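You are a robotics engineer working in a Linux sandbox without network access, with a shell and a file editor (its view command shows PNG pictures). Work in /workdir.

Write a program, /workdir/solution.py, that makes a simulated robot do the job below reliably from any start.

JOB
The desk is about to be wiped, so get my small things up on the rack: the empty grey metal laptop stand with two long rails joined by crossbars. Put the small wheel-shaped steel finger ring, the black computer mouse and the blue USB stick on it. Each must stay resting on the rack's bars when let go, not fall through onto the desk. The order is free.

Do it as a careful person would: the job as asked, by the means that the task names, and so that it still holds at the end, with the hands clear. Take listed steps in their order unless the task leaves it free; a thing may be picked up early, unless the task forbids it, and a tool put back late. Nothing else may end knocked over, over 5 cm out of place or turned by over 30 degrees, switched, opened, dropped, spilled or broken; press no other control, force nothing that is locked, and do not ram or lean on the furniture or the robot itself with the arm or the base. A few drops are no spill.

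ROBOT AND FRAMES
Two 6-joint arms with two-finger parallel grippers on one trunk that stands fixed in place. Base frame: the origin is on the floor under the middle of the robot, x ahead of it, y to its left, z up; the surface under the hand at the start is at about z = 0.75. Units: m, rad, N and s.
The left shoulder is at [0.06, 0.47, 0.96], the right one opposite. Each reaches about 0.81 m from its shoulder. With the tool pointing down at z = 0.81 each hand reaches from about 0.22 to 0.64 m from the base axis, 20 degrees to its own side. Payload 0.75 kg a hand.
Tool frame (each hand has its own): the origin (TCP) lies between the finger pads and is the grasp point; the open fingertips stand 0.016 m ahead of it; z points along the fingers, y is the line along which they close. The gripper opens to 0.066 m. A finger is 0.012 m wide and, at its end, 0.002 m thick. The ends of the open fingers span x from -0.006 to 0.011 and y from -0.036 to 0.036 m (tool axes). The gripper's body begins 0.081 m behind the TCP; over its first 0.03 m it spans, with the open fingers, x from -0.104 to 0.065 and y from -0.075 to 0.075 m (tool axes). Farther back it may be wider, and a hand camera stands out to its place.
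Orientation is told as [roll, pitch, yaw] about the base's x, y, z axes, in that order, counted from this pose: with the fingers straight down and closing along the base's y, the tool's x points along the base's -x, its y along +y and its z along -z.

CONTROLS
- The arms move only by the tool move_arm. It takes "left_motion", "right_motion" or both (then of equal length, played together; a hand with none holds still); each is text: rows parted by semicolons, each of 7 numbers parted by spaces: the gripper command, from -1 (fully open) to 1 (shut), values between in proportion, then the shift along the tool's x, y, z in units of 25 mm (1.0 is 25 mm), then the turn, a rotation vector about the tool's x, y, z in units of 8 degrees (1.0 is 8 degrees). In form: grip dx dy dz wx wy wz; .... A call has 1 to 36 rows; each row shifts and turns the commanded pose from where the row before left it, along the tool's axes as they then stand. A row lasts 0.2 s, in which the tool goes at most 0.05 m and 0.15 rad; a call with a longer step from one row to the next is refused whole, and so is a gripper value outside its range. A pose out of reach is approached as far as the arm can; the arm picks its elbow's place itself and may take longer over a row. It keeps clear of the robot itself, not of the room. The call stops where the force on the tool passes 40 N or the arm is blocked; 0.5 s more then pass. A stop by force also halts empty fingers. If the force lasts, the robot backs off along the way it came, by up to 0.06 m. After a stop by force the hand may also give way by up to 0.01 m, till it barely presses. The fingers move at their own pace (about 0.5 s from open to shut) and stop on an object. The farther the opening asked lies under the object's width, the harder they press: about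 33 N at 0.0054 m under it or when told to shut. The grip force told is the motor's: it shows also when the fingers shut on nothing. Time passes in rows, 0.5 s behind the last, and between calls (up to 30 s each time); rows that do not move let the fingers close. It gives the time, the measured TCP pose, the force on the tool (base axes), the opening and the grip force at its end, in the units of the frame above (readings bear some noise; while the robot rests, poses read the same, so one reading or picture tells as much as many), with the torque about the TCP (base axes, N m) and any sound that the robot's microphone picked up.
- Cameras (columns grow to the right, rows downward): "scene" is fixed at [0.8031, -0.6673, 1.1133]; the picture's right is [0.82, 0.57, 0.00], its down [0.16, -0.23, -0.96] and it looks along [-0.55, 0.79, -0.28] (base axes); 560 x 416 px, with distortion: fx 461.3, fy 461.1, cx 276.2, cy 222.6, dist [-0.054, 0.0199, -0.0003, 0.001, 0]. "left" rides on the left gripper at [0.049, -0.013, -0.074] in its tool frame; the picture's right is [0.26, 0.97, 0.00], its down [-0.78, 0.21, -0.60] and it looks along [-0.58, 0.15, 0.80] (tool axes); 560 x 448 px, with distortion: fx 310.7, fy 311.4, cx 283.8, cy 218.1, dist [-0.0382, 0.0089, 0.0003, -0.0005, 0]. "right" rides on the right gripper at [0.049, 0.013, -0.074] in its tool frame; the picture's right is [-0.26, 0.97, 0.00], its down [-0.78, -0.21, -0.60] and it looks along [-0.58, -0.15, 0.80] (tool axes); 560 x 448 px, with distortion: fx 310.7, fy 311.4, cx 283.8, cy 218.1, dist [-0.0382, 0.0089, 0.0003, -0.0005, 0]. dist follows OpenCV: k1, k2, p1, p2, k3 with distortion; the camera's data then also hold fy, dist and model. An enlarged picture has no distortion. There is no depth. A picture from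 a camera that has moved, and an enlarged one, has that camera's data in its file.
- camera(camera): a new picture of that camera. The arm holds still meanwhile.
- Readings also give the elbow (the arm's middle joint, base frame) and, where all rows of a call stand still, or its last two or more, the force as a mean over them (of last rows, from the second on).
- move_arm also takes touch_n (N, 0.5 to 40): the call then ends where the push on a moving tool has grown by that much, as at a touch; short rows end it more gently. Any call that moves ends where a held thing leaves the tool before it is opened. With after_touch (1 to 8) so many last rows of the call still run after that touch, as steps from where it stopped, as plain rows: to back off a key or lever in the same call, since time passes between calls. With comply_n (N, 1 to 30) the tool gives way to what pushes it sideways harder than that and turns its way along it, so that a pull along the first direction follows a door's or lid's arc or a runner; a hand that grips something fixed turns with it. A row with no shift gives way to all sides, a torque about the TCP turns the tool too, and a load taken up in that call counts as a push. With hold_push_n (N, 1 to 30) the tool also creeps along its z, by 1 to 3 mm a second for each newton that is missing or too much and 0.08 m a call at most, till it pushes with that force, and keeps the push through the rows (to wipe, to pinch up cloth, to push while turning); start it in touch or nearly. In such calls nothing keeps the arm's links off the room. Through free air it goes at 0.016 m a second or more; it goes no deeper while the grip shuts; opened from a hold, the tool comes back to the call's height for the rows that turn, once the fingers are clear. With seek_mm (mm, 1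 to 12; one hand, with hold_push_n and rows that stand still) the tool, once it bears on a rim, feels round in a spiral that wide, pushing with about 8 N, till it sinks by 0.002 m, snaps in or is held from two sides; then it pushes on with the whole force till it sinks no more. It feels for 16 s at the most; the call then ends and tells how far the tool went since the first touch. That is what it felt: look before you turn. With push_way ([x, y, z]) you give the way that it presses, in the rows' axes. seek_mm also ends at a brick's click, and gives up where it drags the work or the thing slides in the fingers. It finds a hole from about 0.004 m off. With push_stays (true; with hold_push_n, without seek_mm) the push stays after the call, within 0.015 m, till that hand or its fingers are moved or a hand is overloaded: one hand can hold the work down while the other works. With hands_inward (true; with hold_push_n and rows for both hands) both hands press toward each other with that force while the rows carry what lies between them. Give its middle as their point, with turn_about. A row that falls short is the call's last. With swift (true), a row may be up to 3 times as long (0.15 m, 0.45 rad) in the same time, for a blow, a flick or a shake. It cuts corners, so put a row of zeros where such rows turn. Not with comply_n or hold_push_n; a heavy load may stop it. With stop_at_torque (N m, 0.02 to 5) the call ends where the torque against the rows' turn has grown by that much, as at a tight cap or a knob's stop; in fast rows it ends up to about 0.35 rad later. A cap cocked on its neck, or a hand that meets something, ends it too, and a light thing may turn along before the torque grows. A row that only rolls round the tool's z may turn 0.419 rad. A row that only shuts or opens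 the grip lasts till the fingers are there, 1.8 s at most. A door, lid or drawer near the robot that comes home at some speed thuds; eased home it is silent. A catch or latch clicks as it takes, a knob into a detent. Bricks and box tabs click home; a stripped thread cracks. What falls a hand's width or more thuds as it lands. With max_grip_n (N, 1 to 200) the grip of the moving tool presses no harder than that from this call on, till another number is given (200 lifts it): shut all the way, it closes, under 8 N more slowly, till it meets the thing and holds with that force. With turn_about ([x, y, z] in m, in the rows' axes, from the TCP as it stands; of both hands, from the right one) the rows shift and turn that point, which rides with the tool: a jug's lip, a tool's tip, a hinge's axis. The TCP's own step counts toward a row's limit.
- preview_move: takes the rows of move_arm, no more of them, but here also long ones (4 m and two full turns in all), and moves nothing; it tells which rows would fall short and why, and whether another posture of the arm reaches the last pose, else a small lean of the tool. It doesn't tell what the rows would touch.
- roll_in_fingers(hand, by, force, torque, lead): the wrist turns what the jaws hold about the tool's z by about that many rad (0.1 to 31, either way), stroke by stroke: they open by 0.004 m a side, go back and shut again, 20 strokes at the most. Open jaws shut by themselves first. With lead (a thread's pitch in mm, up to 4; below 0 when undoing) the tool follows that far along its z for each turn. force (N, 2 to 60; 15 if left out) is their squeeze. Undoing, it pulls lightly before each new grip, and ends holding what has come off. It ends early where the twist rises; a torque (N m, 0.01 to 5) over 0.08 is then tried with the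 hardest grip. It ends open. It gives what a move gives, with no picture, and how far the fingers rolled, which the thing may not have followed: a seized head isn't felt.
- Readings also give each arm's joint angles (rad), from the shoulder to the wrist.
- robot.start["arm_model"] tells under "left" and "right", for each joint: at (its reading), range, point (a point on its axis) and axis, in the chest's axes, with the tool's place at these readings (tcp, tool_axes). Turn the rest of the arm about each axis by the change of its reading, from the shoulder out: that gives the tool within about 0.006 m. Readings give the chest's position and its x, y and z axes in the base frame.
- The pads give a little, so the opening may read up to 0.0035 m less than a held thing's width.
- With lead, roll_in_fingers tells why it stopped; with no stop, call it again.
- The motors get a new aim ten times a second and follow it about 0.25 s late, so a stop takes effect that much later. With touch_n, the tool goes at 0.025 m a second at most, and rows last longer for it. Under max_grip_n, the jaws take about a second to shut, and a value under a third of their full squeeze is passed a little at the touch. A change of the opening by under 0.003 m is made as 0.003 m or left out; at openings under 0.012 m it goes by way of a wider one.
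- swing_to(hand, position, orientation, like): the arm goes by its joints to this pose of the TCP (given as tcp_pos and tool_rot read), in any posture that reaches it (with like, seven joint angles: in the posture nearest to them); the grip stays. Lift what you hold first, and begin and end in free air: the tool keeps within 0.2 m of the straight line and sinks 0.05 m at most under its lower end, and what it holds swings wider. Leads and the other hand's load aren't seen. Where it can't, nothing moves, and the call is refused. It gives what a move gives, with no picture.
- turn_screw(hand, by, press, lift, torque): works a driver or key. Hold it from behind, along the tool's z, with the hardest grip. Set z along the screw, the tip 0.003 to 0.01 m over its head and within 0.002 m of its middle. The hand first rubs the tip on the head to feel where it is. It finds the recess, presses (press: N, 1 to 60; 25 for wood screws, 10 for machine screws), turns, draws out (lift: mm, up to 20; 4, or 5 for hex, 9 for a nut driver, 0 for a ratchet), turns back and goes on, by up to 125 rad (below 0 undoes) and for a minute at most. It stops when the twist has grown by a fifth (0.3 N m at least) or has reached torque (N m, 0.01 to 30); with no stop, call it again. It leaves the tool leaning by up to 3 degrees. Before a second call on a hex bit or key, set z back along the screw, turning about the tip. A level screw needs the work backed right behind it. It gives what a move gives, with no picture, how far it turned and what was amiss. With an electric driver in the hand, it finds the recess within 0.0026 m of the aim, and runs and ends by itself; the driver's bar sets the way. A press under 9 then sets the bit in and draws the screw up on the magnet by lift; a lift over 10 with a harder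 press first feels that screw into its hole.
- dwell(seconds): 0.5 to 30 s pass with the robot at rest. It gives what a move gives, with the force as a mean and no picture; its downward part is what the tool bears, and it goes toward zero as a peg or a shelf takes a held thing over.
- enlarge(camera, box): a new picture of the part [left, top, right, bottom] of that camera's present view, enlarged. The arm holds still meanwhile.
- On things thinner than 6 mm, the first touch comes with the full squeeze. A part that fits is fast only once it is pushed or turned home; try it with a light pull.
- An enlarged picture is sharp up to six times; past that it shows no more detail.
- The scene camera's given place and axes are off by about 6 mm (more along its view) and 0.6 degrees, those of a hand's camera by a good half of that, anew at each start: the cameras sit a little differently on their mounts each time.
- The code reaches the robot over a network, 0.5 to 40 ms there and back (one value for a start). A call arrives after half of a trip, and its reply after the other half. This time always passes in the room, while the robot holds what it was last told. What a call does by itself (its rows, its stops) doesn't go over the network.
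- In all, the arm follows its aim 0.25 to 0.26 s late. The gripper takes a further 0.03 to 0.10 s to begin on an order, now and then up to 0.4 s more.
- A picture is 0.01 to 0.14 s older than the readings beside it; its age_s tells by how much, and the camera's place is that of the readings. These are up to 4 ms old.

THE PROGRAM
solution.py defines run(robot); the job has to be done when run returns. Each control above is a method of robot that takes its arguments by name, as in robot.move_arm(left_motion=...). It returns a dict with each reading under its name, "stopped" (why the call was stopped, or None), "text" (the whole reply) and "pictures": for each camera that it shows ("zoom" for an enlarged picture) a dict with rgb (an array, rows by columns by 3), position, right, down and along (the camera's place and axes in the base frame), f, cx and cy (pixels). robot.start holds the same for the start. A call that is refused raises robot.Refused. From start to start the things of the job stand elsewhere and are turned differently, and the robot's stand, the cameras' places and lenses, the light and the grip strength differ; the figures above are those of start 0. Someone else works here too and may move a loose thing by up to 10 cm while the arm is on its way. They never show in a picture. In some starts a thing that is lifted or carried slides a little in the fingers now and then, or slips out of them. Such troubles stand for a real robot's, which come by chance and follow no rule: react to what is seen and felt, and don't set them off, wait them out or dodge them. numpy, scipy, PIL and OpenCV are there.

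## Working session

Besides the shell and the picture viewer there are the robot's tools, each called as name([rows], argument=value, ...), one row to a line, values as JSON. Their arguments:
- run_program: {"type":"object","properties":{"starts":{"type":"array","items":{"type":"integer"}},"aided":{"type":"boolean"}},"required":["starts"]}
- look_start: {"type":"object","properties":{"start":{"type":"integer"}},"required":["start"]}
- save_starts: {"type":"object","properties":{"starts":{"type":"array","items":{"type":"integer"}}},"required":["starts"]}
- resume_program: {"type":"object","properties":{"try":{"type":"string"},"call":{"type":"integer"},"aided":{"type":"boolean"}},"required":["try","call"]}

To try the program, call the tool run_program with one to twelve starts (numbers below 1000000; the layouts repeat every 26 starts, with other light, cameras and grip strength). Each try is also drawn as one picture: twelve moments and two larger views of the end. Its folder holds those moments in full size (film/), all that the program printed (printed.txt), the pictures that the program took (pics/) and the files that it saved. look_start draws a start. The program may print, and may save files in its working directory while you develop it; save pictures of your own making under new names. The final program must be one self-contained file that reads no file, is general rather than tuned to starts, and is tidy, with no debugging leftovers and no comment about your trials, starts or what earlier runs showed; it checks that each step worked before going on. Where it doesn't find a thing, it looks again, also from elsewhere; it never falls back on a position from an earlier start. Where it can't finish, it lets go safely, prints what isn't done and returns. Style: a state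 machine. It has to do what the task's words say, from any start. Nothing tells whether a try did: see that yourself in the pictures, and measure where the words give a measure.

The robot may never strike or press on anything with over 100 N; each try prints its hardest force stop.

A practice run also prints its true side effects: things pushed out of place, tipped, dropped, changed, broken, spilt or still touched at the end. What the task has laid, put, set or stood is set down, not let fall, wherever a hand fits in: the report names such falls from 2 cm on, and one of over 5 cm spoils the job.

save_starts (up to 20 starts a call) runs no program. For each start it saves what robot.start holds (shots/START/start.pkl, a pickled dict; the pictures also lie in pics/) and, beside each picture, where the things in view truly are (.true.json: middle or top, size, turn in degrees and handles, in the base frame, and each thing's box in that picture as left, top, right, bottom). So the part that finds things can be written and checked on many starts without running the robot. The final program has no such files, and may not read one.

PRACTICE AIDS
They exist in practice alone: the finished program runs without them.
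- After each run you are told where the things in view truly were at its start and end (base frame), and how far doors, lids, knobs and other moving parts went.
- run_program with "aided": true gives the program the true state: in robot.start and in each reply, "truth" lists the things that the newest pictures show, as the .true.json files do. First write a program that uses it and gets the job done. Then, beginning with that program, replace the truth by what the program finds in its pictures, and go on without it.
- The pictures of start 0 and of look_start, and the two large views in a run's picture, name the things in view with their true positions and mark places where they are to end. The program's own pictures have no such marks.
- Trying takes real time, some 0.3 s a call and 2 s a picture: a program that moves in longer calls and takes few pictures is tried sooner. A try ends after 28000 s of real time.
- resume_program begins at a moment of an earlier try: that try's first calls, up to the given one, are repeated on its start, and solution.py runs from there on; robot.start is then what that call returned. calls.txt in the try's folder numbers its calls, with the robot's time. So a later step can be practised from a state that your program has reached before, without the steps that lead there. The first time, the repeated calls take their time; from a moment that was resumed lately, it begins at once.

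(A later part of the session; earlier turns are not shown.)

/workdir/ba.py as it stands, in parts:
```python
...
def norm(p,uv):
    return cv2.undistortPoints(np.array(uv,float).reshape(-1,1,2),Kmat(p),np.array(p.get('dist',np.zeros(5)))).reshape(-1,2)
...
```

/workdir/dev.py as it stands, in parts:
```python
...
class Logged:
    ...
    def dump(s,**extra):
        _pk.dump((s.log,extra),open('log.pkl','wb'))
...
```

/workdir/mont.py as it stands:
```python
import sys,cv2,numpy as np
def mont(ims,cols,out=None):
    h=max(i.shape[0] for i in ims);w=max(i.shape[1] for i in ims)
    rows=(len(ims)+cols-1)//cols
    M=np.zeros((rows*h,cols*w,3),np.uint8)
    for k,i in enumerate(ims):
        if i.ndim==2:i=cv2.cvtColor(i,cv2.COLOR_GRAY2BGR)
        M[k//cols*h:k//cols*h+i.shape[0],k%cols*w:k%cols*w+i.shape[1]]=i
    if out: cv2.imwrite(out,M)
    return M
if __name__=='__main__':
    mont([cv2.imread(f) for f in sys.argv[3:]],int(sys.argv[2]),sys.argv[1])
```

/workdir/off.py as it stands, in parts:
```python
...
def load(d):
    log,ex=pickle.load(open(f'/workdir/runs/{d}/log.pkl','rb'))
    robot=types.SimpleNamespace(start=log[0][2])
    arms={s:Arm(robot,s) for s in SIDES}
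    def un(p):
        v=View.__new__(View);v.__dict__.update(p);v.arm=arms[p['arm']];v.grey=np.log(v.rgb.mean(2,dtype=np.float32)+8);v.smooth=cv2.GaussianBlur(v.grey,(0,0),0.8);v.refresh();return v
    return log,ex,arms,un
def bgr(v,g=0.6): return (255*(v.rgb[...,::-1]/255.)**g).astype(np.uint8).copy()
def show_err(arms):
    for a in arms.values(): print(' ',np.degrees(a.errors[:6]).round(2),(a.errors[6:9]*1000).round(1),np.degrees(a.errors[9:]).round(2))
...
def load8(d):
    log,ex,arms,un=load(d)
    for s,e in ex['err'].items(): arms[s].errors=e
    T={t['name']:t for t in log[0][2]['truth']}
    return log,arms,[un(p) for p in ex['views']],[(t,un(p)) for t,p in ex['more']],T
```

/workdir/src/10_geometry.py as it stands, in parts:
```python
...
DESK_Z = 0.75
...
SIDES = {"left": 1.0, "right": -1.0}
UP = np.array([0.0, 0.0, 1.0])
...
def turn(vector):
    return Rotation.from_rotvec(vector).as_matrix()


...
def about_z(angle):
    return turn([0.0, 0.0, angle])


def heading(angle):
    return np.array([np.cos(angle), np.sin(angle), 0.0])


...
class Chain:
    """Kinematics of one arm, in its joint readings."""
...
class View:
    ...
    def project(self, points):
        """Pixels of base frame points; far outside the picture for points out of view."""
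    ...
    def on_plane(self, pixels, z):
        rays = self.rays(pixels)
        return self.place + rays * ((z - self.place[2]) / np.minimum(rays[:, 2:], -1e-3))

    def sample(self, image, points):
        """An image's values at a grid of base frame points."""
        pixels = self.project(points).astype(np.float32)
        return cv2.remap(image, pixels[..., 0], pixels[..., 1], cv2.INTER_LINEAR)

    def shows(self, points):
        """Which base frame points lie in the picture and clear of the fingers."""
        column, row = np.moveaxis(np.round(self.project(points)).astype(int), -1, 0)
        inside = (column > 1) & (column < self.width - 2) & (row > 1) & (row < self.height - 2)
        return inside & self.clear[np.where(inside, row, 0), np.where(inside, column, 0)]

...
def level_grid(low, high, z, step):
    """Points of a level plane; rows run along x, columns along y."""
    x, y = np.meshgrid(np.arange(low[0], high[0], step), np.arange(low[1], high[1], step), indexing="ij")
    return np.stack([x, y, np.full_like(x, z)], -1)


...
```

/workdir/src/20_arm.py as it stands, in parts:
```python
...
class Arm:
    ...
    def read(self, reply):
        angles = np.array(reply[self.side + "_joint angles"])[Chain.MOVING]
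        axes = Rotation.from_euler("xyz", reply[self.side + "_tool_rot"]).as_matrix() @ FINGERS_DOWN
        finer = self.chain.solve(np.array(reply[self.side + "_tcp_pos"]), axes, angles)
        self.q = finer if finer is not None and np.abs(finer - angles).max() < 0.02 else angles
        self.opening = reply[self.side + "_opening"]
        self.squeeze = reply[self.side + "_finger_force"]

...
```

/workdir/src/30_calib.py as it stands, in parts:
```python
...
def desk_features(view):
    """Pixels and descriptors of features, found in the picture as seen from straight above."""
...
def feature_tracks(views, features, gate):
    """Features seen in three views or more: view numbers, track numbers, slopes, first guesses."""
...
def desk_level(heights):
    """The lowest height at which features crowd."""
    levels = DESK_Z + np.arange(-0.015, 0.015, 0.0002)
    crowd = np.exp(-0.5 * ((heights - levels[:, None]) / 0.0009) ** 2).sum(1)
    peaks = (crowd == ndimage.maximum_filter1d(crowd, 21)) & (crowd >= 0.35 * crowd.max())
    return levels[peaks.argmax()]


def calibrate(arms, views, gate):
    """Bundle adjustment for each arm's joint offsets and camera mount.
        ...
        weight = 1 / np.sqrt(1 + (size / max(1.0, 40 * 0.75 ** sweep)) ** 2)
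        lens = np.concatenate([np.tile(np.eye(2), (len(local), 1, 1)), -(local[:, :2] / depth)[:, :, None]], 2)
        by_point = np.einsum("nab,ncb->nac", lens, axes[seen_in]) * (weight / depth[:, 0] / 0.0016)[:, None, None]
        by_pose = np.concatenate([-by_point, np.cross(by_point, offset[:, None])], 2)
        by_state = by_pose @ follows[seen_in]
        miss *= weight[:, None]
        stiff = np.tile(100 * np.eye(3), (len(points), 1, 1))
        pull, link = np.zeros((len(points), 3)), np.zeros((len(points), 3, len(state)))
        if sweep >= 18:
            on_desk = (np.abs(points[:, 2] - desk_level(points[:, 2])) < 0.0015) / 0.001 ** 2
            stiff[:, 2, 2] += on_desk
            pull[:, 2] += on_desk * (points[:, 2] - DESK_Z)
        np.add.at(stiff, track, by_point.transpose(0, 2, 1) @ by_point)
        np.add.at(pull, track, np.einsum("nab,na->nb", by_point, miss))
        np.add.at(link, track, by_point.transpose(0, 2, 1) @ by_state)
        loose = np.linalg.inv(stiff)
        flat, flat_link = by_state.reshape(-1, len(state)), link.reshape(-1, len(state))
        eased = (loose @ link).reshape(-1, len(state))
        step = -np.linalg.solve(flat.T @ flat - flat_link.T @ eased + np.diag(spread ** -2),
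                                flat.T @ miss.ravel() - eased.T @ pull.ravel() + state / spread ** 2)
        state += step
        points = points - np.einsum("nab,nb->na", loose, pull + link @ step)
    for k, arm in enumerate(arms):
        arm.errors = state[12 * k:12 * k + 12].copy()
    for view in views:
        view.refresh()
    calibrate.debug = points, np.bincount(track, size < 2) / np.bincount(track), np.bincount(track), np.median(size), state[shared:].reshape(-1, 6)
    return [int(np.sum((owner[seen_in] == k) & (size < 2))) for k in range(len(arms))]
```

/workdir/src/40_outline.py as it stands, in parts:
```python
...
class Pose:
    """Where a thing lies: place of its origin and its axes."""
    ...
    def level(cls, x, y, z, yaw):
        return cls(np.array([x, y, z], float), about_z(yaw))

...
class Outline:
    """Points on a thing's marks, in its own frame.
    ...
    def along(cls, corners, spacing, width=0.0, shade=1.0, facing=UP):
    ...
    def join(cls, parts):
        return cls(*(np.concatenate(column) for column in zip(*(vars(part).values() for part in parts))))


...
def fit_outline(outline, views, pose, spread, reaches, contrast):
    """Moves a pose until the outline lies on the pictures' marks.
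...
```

View /workdir/v/a.png

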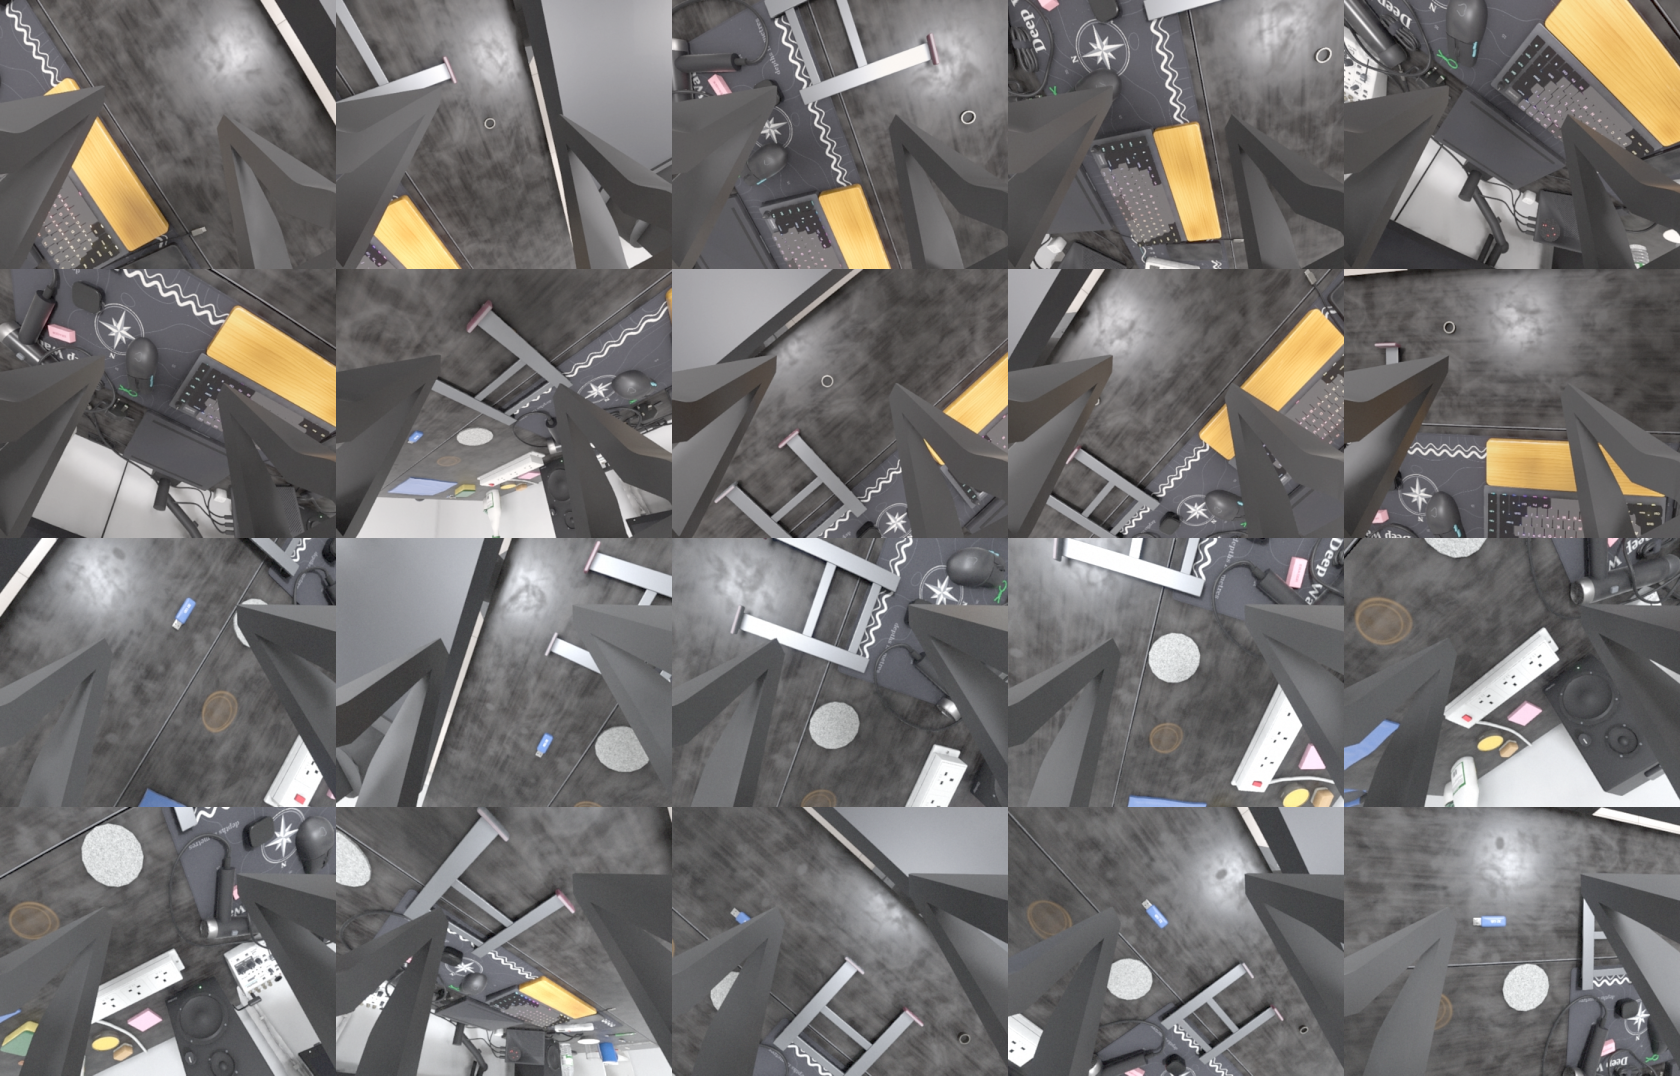

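View /workdir/v/b.png

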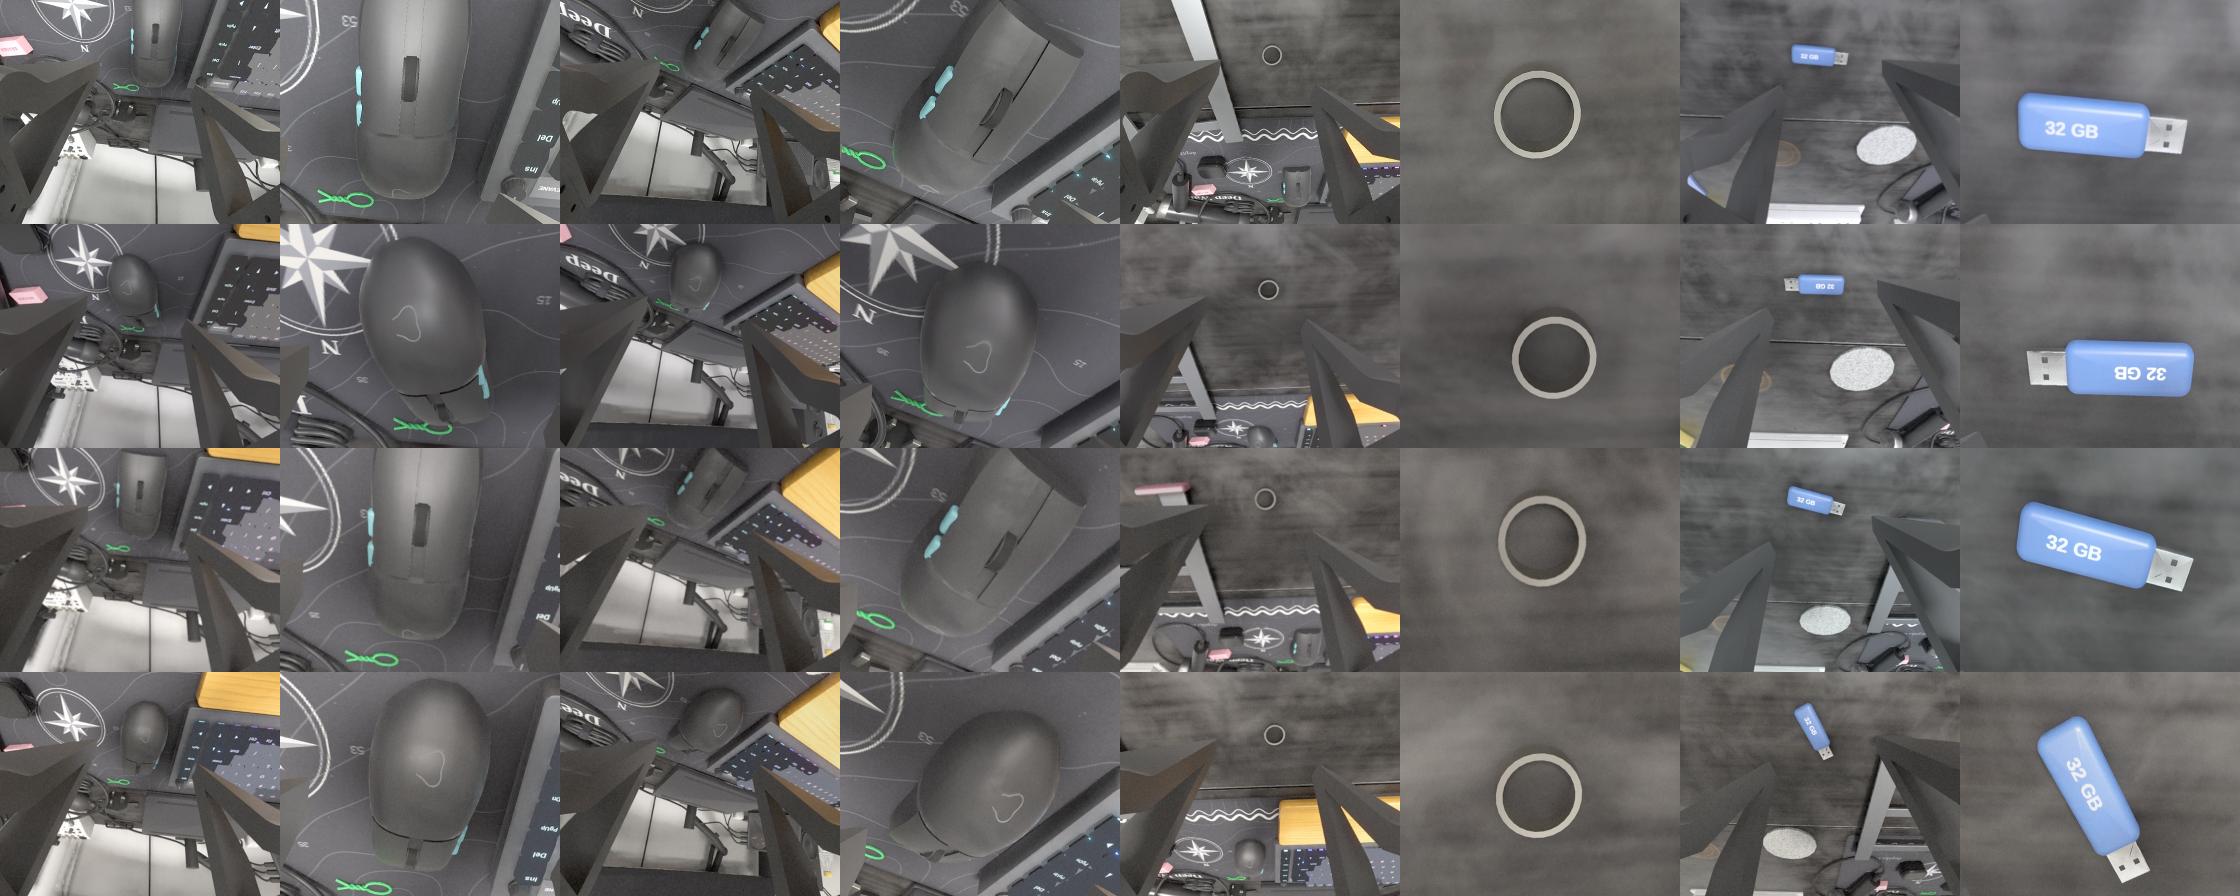

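```bash
cd /workdir; cat > src/50_things.py <<'EOF'


# ---------------------------------------------------------------- the things of the job

DESK_LOW, DESK_HIGH = np.array([0.19, -0.60]), np.array([0.85, 0.60])


def desk_patch(view, z, step, reach=0.33):
    """A level grid over the part of the desk near a camera."""
    low, high = np.maximum(view.place[:2] - reach, DESK_LOW), np.minimum(view.place[:2] + reach, DESK_HIGH)
    border = np.array([(x, y) for x in (0, view.width) for y in (0, view.height)], float)
    corners = view.on_plane(border, z)[:, :2]
    low = np.maximum(low, corners.min(0) - 0.01)
    return level_grid(low, np.maximum(np.minimum(high, corners.max(0) + 0.01), low + 20 * step), z, step)


def blobs(mask, grid, seen):
    """Grid points of each patch of a mask, and whether the patch is wholly in view."""
    count, labels = cv2.connectedComponents((mask & seen).astype(np.uint8))
    rim = ~ndimage.binary_erosion(seen, iterations=2)
    for label, box in enumerate(ndimage.find_objects(labels), 1):
        inside = labels[box] == label
        yield grid[box][inside], not np.any(inside & rim[box])


def long_way(points):
    """Heading of the longest extent of points, and their length and width."""
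    sizes, ways = np.linalg.eigh(np.cov(points[:, :2].T))
    return float(np.arctan2(ways[1, 1], ways[0, 1])), *np.sqrt(12 * np.maximum(sizes[::-1], 0))


class Rack:
    """The laptop stand. Its frame lies in the rails' tops, x running up the rails from the lips."""

    name = "laptop stand"
    RAIL_Y, RAIL_HALF, LOW_END, HIGH_END = 0.0724, 0.013, -0.106, 0.1085
    BARS_X, BAR_HALF, BAR_Z = (-0.003, 0.077), 0.0075, -0.0024
    HEIGHT, SLOPE = 0.018, 0.06

    def __init__(self):
        self.pose = None
        inner, parts = self.RAIL_Y - self.RAIL_HALF, []
        for y in (-self.RAIL_Y, self.RAIL_Y):
            right, left, low, high = y - self.RAIL_HALF, y + self.RAIL_HALF, self.LOW_END + 0.012, self.HIGH_END
            for ends in ([(low, right, 0), (high, right, 0)], [(high, right, 0), (high, left, 0)],
                         [(high, left, 0), (low, left, 0)]):
                parts.append(Outline.along(ends, 0.005))
        for x in self.BARS_X:
            low, high = x - self.BAR_HALF, x + self.BAR_HALF
            parts.append(Outline.along([(high, -inner, self.BAR_Z), (high, inner, self.BAR_Z)], 0.005))
            parts.append(Outline.along([(low, inner, self.BAR_Z), (low, -inner, self.BAR_Z)], 0.005))
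        self.outline = Outline.join(parts)

    def standing(self, x, y, yaw):
        return Pose(np.array([x, y, DESK_Z + self.HEIGHT]), about_z(yaw) @ turn([0, -self.SLOPE, 0]))

    def guess(self, views):
        """The pose at which the bars' edges best match the edges seen from above."""
        step, half = 0.0025, 60
        grid = level_grid((0.1, -0.5), (0.8, 0.5), DESK_Z + self.HEIGHT, step)
        edges, weight = np.zeros((2, *grid.shape[:2]), np.float32), 0.5
        for view in views:
            seen = view.shows(grid) & (np.linalg.norm(grid - view.place, axis=2) < 0.5)
            seen = ndimage.binary_erosion(seen, iterations=3)
            slope = np.array(np.gradient(cv2.GaussianBlur(view.sample(view.smooth, grid), (0, 0), 1.0)))
            edges += seen * slope / np.hypot(np.hypot(*slope), 0.05)
            weight = weight + seen
        edges = (edges / weight).astype(np.float32)
        best = (-np.inf, None)
        for yaw in np.radians(np.arange(-180, 180, 3)):
            cells = np.round(self.outline.points @ about_z(yaw).T / step).astype(int) + half
            inward = np.cross(UP, self.outline.ways @ about_z(yaw).T)
            match = 0
            for k in (0, 1):
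                stamp = np.zeros((2 * half + 1, 2 * half + 1), np.float32)
                np.add.at(stamp, (cells[:, 0], cells[:, 1]), inward[:, k])
                match = match + cv2.matchTemplate(edges[k], stamp, cv2.TM_CCORR)
            row, column = np.unravel_index(match.argmax(), match.shape)
            if match[row, column] > best[0]:
                best = match[row, column], self.standing(*grid[row + half, column + half, :2], yaw)
        return best[1]

    def fit(self, views, pose):
        """The pose fitted to the pictures, or None where they do not bear it out."""
        lean = 0.01 if len(views) > 3 else 0.0005
        pose, share, visible = fit_outline(self.outline, views, pose, [0.02, 0.02, lean / 4, lean, lean, 0.1],
                                           (0.007, 0.004, 0.002), 0.1)
        self.debug = share, visible
        return pose if share > 0.5 and visible > 40 else None


class Ring:
    """The finger ring. Its frame lies in the middle of its underside."""

    name = "ring"
    RADIUS, WALL, HEIGHT = 0.00995, 0.0017, 0.008

    def __init__(self):
        rim = [self.RADIUS * heading(angle) + self.HEIGHT * UP for angle in np.linspace(0, 2 * np.pi, 49)]
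        self.outline = Outline.along(rim, 0.0013, self.WALL)

    def guesses(self, views, z=DESK_Z):
        """Places where a bright circle of the ring's size shows, the clearest first."""
        step, found = 0.0007, []
        for view in views:
            grid = desk_patch(view, z + self.HEIGHT, step, 0.25)
            grey, seen = view.sample(view.grey, grid), view.shows(grid)
            ridge = np.tanh((cv2.GaussianBlur(grey, (0, 0), 0.9) - cv2.GaussianBlur(grey, (0, 0), 3.0)) / 0.1) * seen
            ridge, rounds = np.pad(ridge, 20), []
            for radius in (self.RADIUS, 0.4 * self.RADIUS):
                shifts = [20 + np.round(radius / step * heading(angle)[:2]).astype(int)
                          for angle in np.arange(24) * np.pi / 12]
                rounds.append(np.array([ridge[i:i + len(grey), j:j + grey.shape[1]] for i, j in shifts]))
            arcs = rounds[0].reshape(8, 3, *grey.shape).mean(1)
            score = (arcs.mean(0) + arcs.min(0)) / 2 - np.abs(rounds[1]).mean(0) / 2
            peaks = (score > 0.15) & (score == ndimage.maximum_filter(score, 15))
            found += [(score[i, j], grid[i, j]) for i, j in np.argwhere(peaks)]
        self.debug = found
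        return [Pose.level(*place[:2], z, 0.0) for place in ranked(found, 0.006)]


def ranked(sightings, gap):
    """Merges scored places that lie within gap of each other; gives them, the best first."""
    groups = []
    for score, place in sorted(sightings, key=lambda sighting: -sighting[0]):
        near = [group for group in groups if np.linalg.norm(group[1][:2] - place[:2]) < gap]
        if near:
            near[0][0] += score
        else:
            groups.append([score, place])
    return [place for _, place in sorted(groups, key=lambda group: -group[0])]
EOF
cat > t.py <<'EOF'
from off import *
for d in (2,7,9,21):
    log,arms,views,more,T=load8(f'008_start{d}')
    r=Rack();t=time.time();g=r.guess(views);t1=time.time()-t;p=r.fit(views,g);tr=T['laptop stand']
    e=Rotation.from_matrix(p.axes).as_euler('xyz')
    print(d,'rack',t1,time.time()-t,g.place,p.place,tr['centre'],tr['foot_top_z'],np.degrees(e[2]),tr['yaw']+90,e[:2],r.debug)
    R=Ring();t=time.time();G=R.guesses(views);print(' ring',time.time()-t,T['steel finger ring']['centre'],[g.place for g in G[:3]],[(round(float(s),2),round(float(np.linalg.norm(p[:2]-T['steel finger ring']['centre'][:2])*1000),1)) for s,p in sorted(R.debug,key=lambda a:-a[0])[:12]])
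    for tag,v in more:
        if tag.startswith('ring'):
            G=R.guesses([v]);p,s,n=fit_outline(R.outline,[v],G[0],[.01,.01,.0001,1e-4,1e-4,1e-4],(0.002,0.001),0.08);print('   ',tag,[round(float(s),2) for s,p in R.debug],p.place,s,n)
EOF
python t.py
```

```text
2 rack 1.061025619506836 1.1738390922546387 [0.4225 0.095  0.768 ] [0.4224 0.0939 0.7668] [0.423, 0.094, 0.766] [0.747, 0.785] 6.422950916466741 6.0 [-0.0033 -0.0553] (0.8597588209021885, 2239)
 ring 2.2554163932800293 [0.406, 0.233, 0.754] [array([0.4056, 0.2326, 0.75  ]), array([0.3391, 0.0109, 0.75  ]), array([0.5139, 0.1766, 0.75  ])] [(0.88, 0.6), (0.85, 0.3), (0.83, 0.3), (0.82, 0.4), (0.29, 1.0), (0.27, 92.6), (0.27, 213.6), (0.26, 121.8), (0.25, 89.6), (0.25, 779.1), (0.24, 114.6), (0.24, 334.7)]
    ring [0.25, 0.18, 0.92, 0.19] [0.4061 0.2331 0.75  ] 1.0 48
    ring_z [0.25, 0.19, 0.15, 0.15, 0.15, 0.93, 0.15, 0.15, 0.15, 0.2] [0.4063 0.2333 0.75  ] 1.0 48
7 rack 0.7685279846191406 0.8845632076263428 [ 0.435  -0.0175  0.768 ] [ 0.4351 -0.0166  0.7666] [0.431, -0.02, 0.766] [0.747, 0.785] 0.05475763480957561 0.0 [-0.0053 -0.0671] (0.8503521126760564, 2272)
 ring 2.0690724849700928 [0.293, 0.17, 0.754] [array([0.2978, 0.1736, 0.75  ]), array([ 0.5401, -0.0928,  0.75  ]), array([ 0.3442, -0.0888,  0.75  ])] [(0.88, 6.0), (0.86, 6.2), (0.85, 5.7), (0.83, 5.8), (0.83, 6.1), (0.44, 360.8), (0.33, 270.4), (0.29, 531.5), (0.28, 335.3), (0.27, 152.6), (0.27, 349.0), (0.25, 256.9)]
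    ring [0.16, 0.86] [0.298 0.173 0.75 ] 1.0 48
    ring_z [0.16, 0.22, 0.16, 0.91, 0.31, 0.18] [0.2982 0.1732 0.75  ] 1.0 48
9 rack 0.7768089771270752 0.8880894184112549 [ 0.4175 -0.1075  0.768 ] [ 0.4178 -0.1094  0.7657] [0.425, -0.111, 0.766] [0.746, 0.785] 0.520705524612118 1.0 [ 0.0103 -0.0491] (0.854458041958042, 2288)
 ring 2.289675712585449 [0.336, 0.05, 0.754] [array([0.3307, 0.0509, 0.75  ]), array([ 0.5191, -0.1832,  0.75  ]), array([ 0.3356, -0.1835,  0.75  ])] [(0.89, 5.4), (0.84, 4.6), (0.83, 5.4), (0.8, 5.3), (0.71, 4.6), (0.32, 199.9), (0.3, 339.2), (0.29, 454.2), (0.27, 264.9), (0.27, 130.3), (0.26, 101.7), (0.25, 379.8)]
    ring [0.17, 0.17, 0.17, 0.86, 0.17] [0.3313 0.0504 0.75  ] 1.0 48
    ring_z [0.85, 0.15, 0.25, 0.15] [0.3317 0.0507 0.75  ] 0.9791666666666666 48
21 rack 1.131011962890625 1.3371870517730713 [ 0.4825 -0.02    0.768 ] [ 0.4827 -0.0196  0.767 ] [0.481, -0.02, 0.766] [0.747, 0.785] 0.1794802735029608 0.0 [ 0.0022 -0.0701] (0.89501953125, 2048)
 ring 2.9202146530151367 [0.456, 0.234, 0.754] [array([0.4581, 0.2342, 0.75  ]), array([ 0.3928, -0.0935,  0.75  ]), array([ 0.5884, -0.0901,  0.75  ])] [(0.91, 2.1), (0.85, 2.8), (0.84, 2.8), (0.83, 1.4), (0.83, 1.8), (0.79, 1.8), (0.55, 395.2), (0.32, 184.3), (0.29, 333.5), (0.28, 181.3), (0.28, 338.4), (0.27, 188.0)]
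    ring [0.18, 0.16, 0.17, 0.17, 0.89] [0.4582 0.2349 0.75  ] 1.0 48
    ring_z [0.15, 0.26, 0.21, 0.16, 0.15, 0.16, 0.15, 0.92, 0.15, 0.15, 0.15, 0.16, 0.15] [0.4584 0.235  0.75  ] 1.0 48
```

```bash
cd /workdir; cat > t.py <<'EOF'
from off import *
ims=[]
for d in (2,7,9,21):
    log,arms,views,more,T=load8(f'008_start{d}')
    print(d,log[0][2]['chest position'],np.round(log[0][2]['chest axes'],4).tolist(),[a.chain.shoulder for a in arms.values()]);show_err(arms)
    for s in SIDES:
        a=arms[s];ds=[]
        for n,kw,r in log[1:]:
            if s+'_joint angles' in r:
                q=np.array(r[s+'_joint angles'])[Chain.MOVING];ds.append(a.chain.pose(q)[0]-r[s+'_tcp_pos'])
        print('   fk-read',np.mean(ds,0)*1000,np.std(ds,0)*1000)
    for v in (views[0],views[10]):
        for sg in (-1,1):
            P=np.array([[x,sg*(v.opening/2+y),0.016] for x in(-.006,.006) for y in (0,0.002)]+[[x,sg*v.opening/2,z] for x in (.006,) for z in (0.008,0)])@v.tool_axes.T+v.tool_place
            px=v.project(P);c=px.mean(0).round().astype(int)
            im=cv2.resize(bgr(v)[c[1]-40:c[1]+40,c[0]-40:c[0]+40],None,fx=4,fy=4,interpolation=cv2.INTER_CUBIC)
            for p in px: cv2.circle(im,tuple(((p-c+40+.5)*4).astype(int)),2,(0,0,255),-1)
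            ims.append(im)
mont(ims,4,'v/a.png')
EOF
python t.py
```

```text
2 [-0.0001, -0.0001, 0.9599] [[1.0, 0.0, 0.0], [0.0, 1.0, 0.0], [0.0, 0.0, 1.0]] [array([0.0599, 0.4699, 0.9599]), array([ 0.0599, -0.4701,  0.9599])]
  [-0.56 -0.04  0.28  1.5  -0.17  2.97] [-1.8 -2.6 -7.8] [ 0.02  0.03 -0.02]
  [-0.58 -0.24  0.42  1.92 -0.76 -0.9 ] [ 0.3 -6.  -3.7] [ 0.23 -0.26  0.03]
   fk-read [-0.1942 -0.154  -0.0567] [0.2363 0.2366 0.3037]
   fk-read [-0.0566 -0.15   -0.1497] [0.2824 0.2165 0.3277]
7 [-0.0001, -0.0001, 0.9599] [[1.0, 0.0, 0.0], [0.0, 1.0, 0.0], [0.0, 0.0, 1.0]] [array([0.0599, 0.4699, 0.9599]), array([ 0.0599, -0.4701,  0.9599])]
  [ 0.7   0.11 -0.02 -2.63 -0.91 -0.02] [5.2 2.1 0.9] [-0.48 -0.16 -0.03]
  [-0.66 -0.36 -0.03  2.9  -1.14 -4.56] [-7.2 -2.3  3.9] [-0.15  0.39 -0.08]
   fk-read [-0.2322 -0.1321 -0.0884] [0.2192 0.2342 0.3306]
   fk-read [-0.0888 -0.0354 -0.1316] [0.1741 0.1877 0.316 ]
9 [0.0, 0.0, 0.96] [[1.0, -0.0002, 0.0], [0.0002, 1.0, 0.0], [0.0, 0.0, 1.0]] [array([0.0601, 0.47  , 0.96  ]), array([ 0.0599, -0.47  ,  0.96  ])]
  [ 0.   -0.06  0.55  0.5   0.07 -1.14] [-8.1  3.2 -4.5] [-0.37  0.36  0.01]
  [-1.55 -0.31  0.34  4.2   1.94 -4.33] [0.5 0.1 1.9] [-0.27  0.23 -0.07]
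   fk-read [ 0.0348 -0.0228 -0.0647] [0.2282 0.2305 0.3377]
   fk-read [0.1035 0.0093 0.0728] [0.1828 0.2978 0.3051]
21 [-0.0, -0.0001, 0.9599] [[1.0, -0.0002, 0.0], [0.0002, 1.0, 0.0], [0.0, 0.0, 1.0]] [array([0.0601, 0.4699, 0.9599]), array([ 0.0599, -0.4701,  0.9599])]
  [ 0.3  -0.01 -0.03 -1.41 -0.08 -2.72] [ 1.1 -3.4  2.1] [-0.04 -0.43  0.07]
  [ 1.39  0.13 -0.42 -3.25 -0.58  0.73] [-2.1 -0.9  4.5] [ 0.02 -0.09  0.01]
   fk-read [ 0.0457 -0.2487 -0.0173] [0.2407 0.284  0.302 ]
   fk-read [-0.1209 -0.1789 -0.0528] [0.213  0.2303 0.3552]
```

View /workdir/v/a.png

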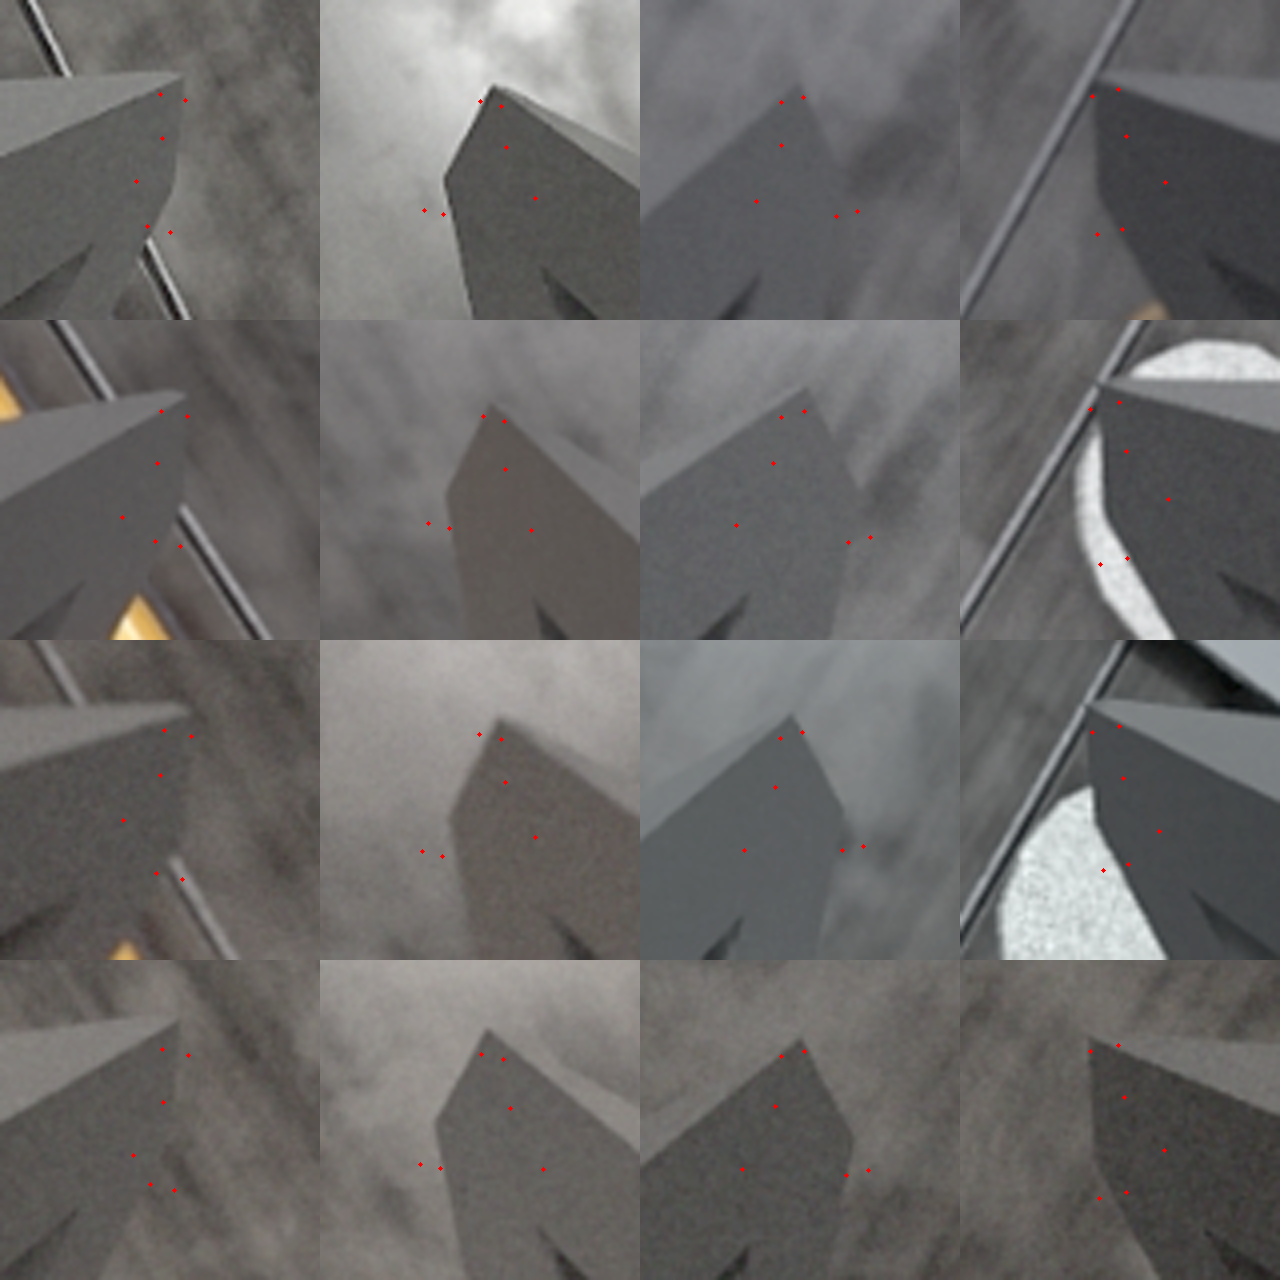

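```bash
cd /workdir; cat > t.py <<'EOF'
from off import *
import off
for d in (2,7,9,21):
    log,arms,views,more,T=load8(f'008_start{d}')
    r=Rack();g=r.fit(views,r.guess(views));tr=np.array(T['laptop stand']['centre'])
    for nm,vs in(('L',views[:10]),('R',views[10:])):
        p=r.fit(vs,g);print(d,nm,(p.place-tr)*1000,np.degrees(p.yaw),Rotation.from_matrix(p.axes).as_euler('xyz')[:2])
    t=time.time();F=[desk_features(v) for v in views];t1=time.time();tk=feature_tracks(views,F,0.02);t2=time.time()
    pickle.dump(tk,open(f'v/tk{d}.pkl','wb'))
    off.feature_tracks0=getattr(off,'feature_tracks0',off.feature_tracks);off.desk_features0=getattr(off,'desk_features0',off.desk_features)
    off.feature_tracks=lambda *a:tk;off.desk_features=lambda v:0
    print(calibrate(list(arms.values()),views,0.02),t1-t,t2-t1,time.time()-t2)
    P,good,n,med,pv=calibrate.debug
    both=np.intersect1d(tk[1][tk[0]<10],tk[1][tk[0]>=10])
    print('  med',med,'cross',len(both),'per view',pv[:,:3].std(0)*1000,pv[:,3:].std(0)*1000)
EOF
python t.py
```

```text
2 L [-0.5291 -0.1907  0.5086] 6.463471666490118 [-0.0044 -0.0575]
2 R [-0.6793 -0.0997  1.4513] 6.369942975278909 [ 0.0021 -0.0541]
[2041, 3611] 7.247183561325073 3.434490203857422 2.312289237976074
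  med 0.5503997984008429 cross 272 per view [0.1337 0.1432 0.1682] [0.6847 0.6461 0.4479]
7 L [4.0538 3.4439 1.0358] 0.05091526749544382 [-0.0058 -0.0663]
7 R [4.0621 3.493  0.03  ] 0.030534423523809348 [-0.0051 -0.0699]
[2652, 2590] 5.813300371170044 3.662471055984497 2.1619315147399902
  med 0.5151362000158144 cross 350 per view [0.1445 0.1276 0.2572] [1.0632 0.9451 0.5242]
9 L [-5.8309  1.2154 -2.2469] 0.9372655287483289 [ 0.0104 -0.0448]
9 R [-7.2005  1.61   -0.2449] 0.5235828490173009 [ 0.0106 -0.047 ]
[1389, 3542] 5.805260419845581 3.451411008834839 2.4922590255737305
  med 0.4893892513408068 cross 234 per view [0.103  0.1133 0.2234] [0.7898 0.7056 0.366 ]
21 L [1.5795 0.8081 1.2957] 0.28181925517079104 [-0.0041 -0.072 ]
21 R [1.6635 0.2183 1.2307] 0.21429097312871717 [ 0.0096 -0.068 ]
[1990, 1629] 7.670098543167114 3.511047124862671 1.3410382270812988
  med 0.5985002918427826 cross 222 per view [0.0807 0.1287 0.2396] [0.5606 0.4268 0.3363]
```

```bash
cd /workdir; cat > t.py <<'EOF'
from off import *
import off
src=open('src/30_calib.py').read().replace('if sweep >= 18:','if sweep >= 18 and PRIOR:').replace("    for k, arm in enumerate(arms):\n        arm.errors","    calibrate.cov=np.linalg.inv(flat.T @ flat - flat_link.T @ eased + np.diag(spread ** -2))\n    for k, arm in enumerate(arms):\n        arm.errors")
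G=dict(off.__dict__);exec(src,G)
for d in (2,7,9,21):
    log,arms,views,more,T=load8(f'008_start{d}')
    tk=pickle.load(open(f'v/tk{d}.pkl','rb'))
    G['feature_tracks']=lambda *a:tk;G['desk_features']=lambda v:0
    for pr in (1,0):
        G['PRIOR']=pr;G['calibrate'](list(arms.values()),views,0.02)
        P,good,n,med,pv=G['calibrate'].debug
        Q=P[(good>0.9)&(n>=4)&(P[:,0]<0.5)&(P[:,0]>0.2)];lv=desk_level(Q[:,2]);Q=Q[np.abs(Q[:,2]-lv)<0.004]
        A=np.c_[np.ones(len(Q)),Q[:,0]-0.35,Q[:,1]];c=least_squares(lambda c:(A@c-Q[:,2])*1000,[lv,0,0],loss='cauchy',f_scale=0.7).x
        print(d,pr,len(Q),'plane',c*1000,'med',med);show_err(arms)
    sd=np.sqrt(np.diag(G['calibrate'].cov));print('  sd',np.degrees(sd[:6]).round(2),(sd[6:9]*1000).round(2),np.degrees(sd[9:12]).round(2))
EOF
python t.py
```

```text
2 1 266 plane [750.0533  -0.8661  -0.0002] med 0.5503997984008429
  [-0.57 -0.06  0.29  1.49 -0.19  2.97] [-1.8 -2.6 -7.8] [ 0.02  0.04 -0.02]
  [-0.59 -0.24  0.4   1.92 -0.75 -0.89] [ 0.3 -5.9 -3.6] [ 0.23 -0.27  0.03]
2 0 264 plane [748.3591  -5.8534   1.8413] med 0.5059513016160385
  [-0.57  0.21  0.2   1.49 -0.17  3.02] [-1.9 -2.8 -7.6] [-0.02  0.04 -0.02]
  [-0.64  0.03  0.35  2.01 -0.81 -0.87] [ 0.2 -6.  -3.4] [ 0.24 -0.25  0.03]
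  sd [0.05 0.1  0.12 0.05 0.09 0.29] [0.28 0.32 0.4 ] [0.04 0.04 0.28]
7 1 292 plane [749.9447   1.1903  -0.2019] med 0.5151362000158144
  [ 0.7   0.11 -0.02 -2.62 -0.9  -0.02] [5.2 2.1 0.9] [-0.48 -0.16 -0.03]
  [-0.64 -0.36 -0.03  2.9  -1.15 -4.55] [-7.1 -2.1  3.9] [-0.12  0.38 -0.08]
7 0 291 plane [752.9402   7.6104  -3.609 ] med 0.474523444317888
  [ 0.72 -0.24 -0.01 -2.63 -0.85 -0.05] [5.4 2.2 0.7] [-0.45 -0.15 -0.03]
  [-0.6  -0.69 -0.07  2.72 -0.94 -4.51] [-6.8 -1.9  3.1] [-0.14  0.33 -0.07]
  sd [0.05 0.1  0.12 0.05 0.09 0.29] [0.26 0.34 0.4 ] [0.05 0.04 0.28]
9 1 234 plane [749.7991  -0.8623  -0.5614] med 0.4893892513408068
  [ 0.02 -0.    0.49  0.47  0.09 -1.12] [-8.   3.2 -4.7] [-0.36  0.36  0.01]
  [-1.54 -0.28  0.3   4.18  1.96 -4.32] [0.5 0.2 1.9] [-0.27  0.23 -0.07]
9 0 239 plane [750.0714   0.0981  -3.3098] med 0.4559443648405592
  [ 0.05 -0.2   0.58  0.46 -0.01 -1.2 ] [-8.1  3.2 -4.2] [-0.37  0.38  0.01]
  [-1.55 -0.33  0.25  4.1   2.02 -4.35] [0.7 0.5 1.5] [-0.23  0.22 -0.07]
  sd [0.05 0.12 0.13 0.05 0.1  0.29] [0.29 0.34 0.43] [0.05 0.05 0.28]
21 1 147 plane [749.9377   1.2029   0.2287] med 0.5985002918427826
  [ 0.31 -0.02 -0.   -1.41 -0.1  -2.72] [ 1.  -3.4  2.1] [-0.04 -0.43  0.07]
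  [ 1.39  0.14 -0.4  -3.24 -0.59  0.74] [-2.  -0.7  4.4] [ 0.04 -0.1   0.01]
21 0 148 plane [751.5357   5.8341   1.1838] med 0.5662710604752722
  [ 0.31 -0.29  0.08 -1.45 -0.08 -2.76] [ 1.1 -3.4  1.8] [-0.04 -0.43  0.07]
  [ 1.41 -0.12 -0.31 -3.27 -0.58  0.71] [-1.8 -0.9  4.3] [ 0.02 -0.13  0.01]
  sd [0.05 0.11 0.13 0.05 0.1  0.29] [0.27 0.33 0.43] [0.05 0.04 0.28]
```

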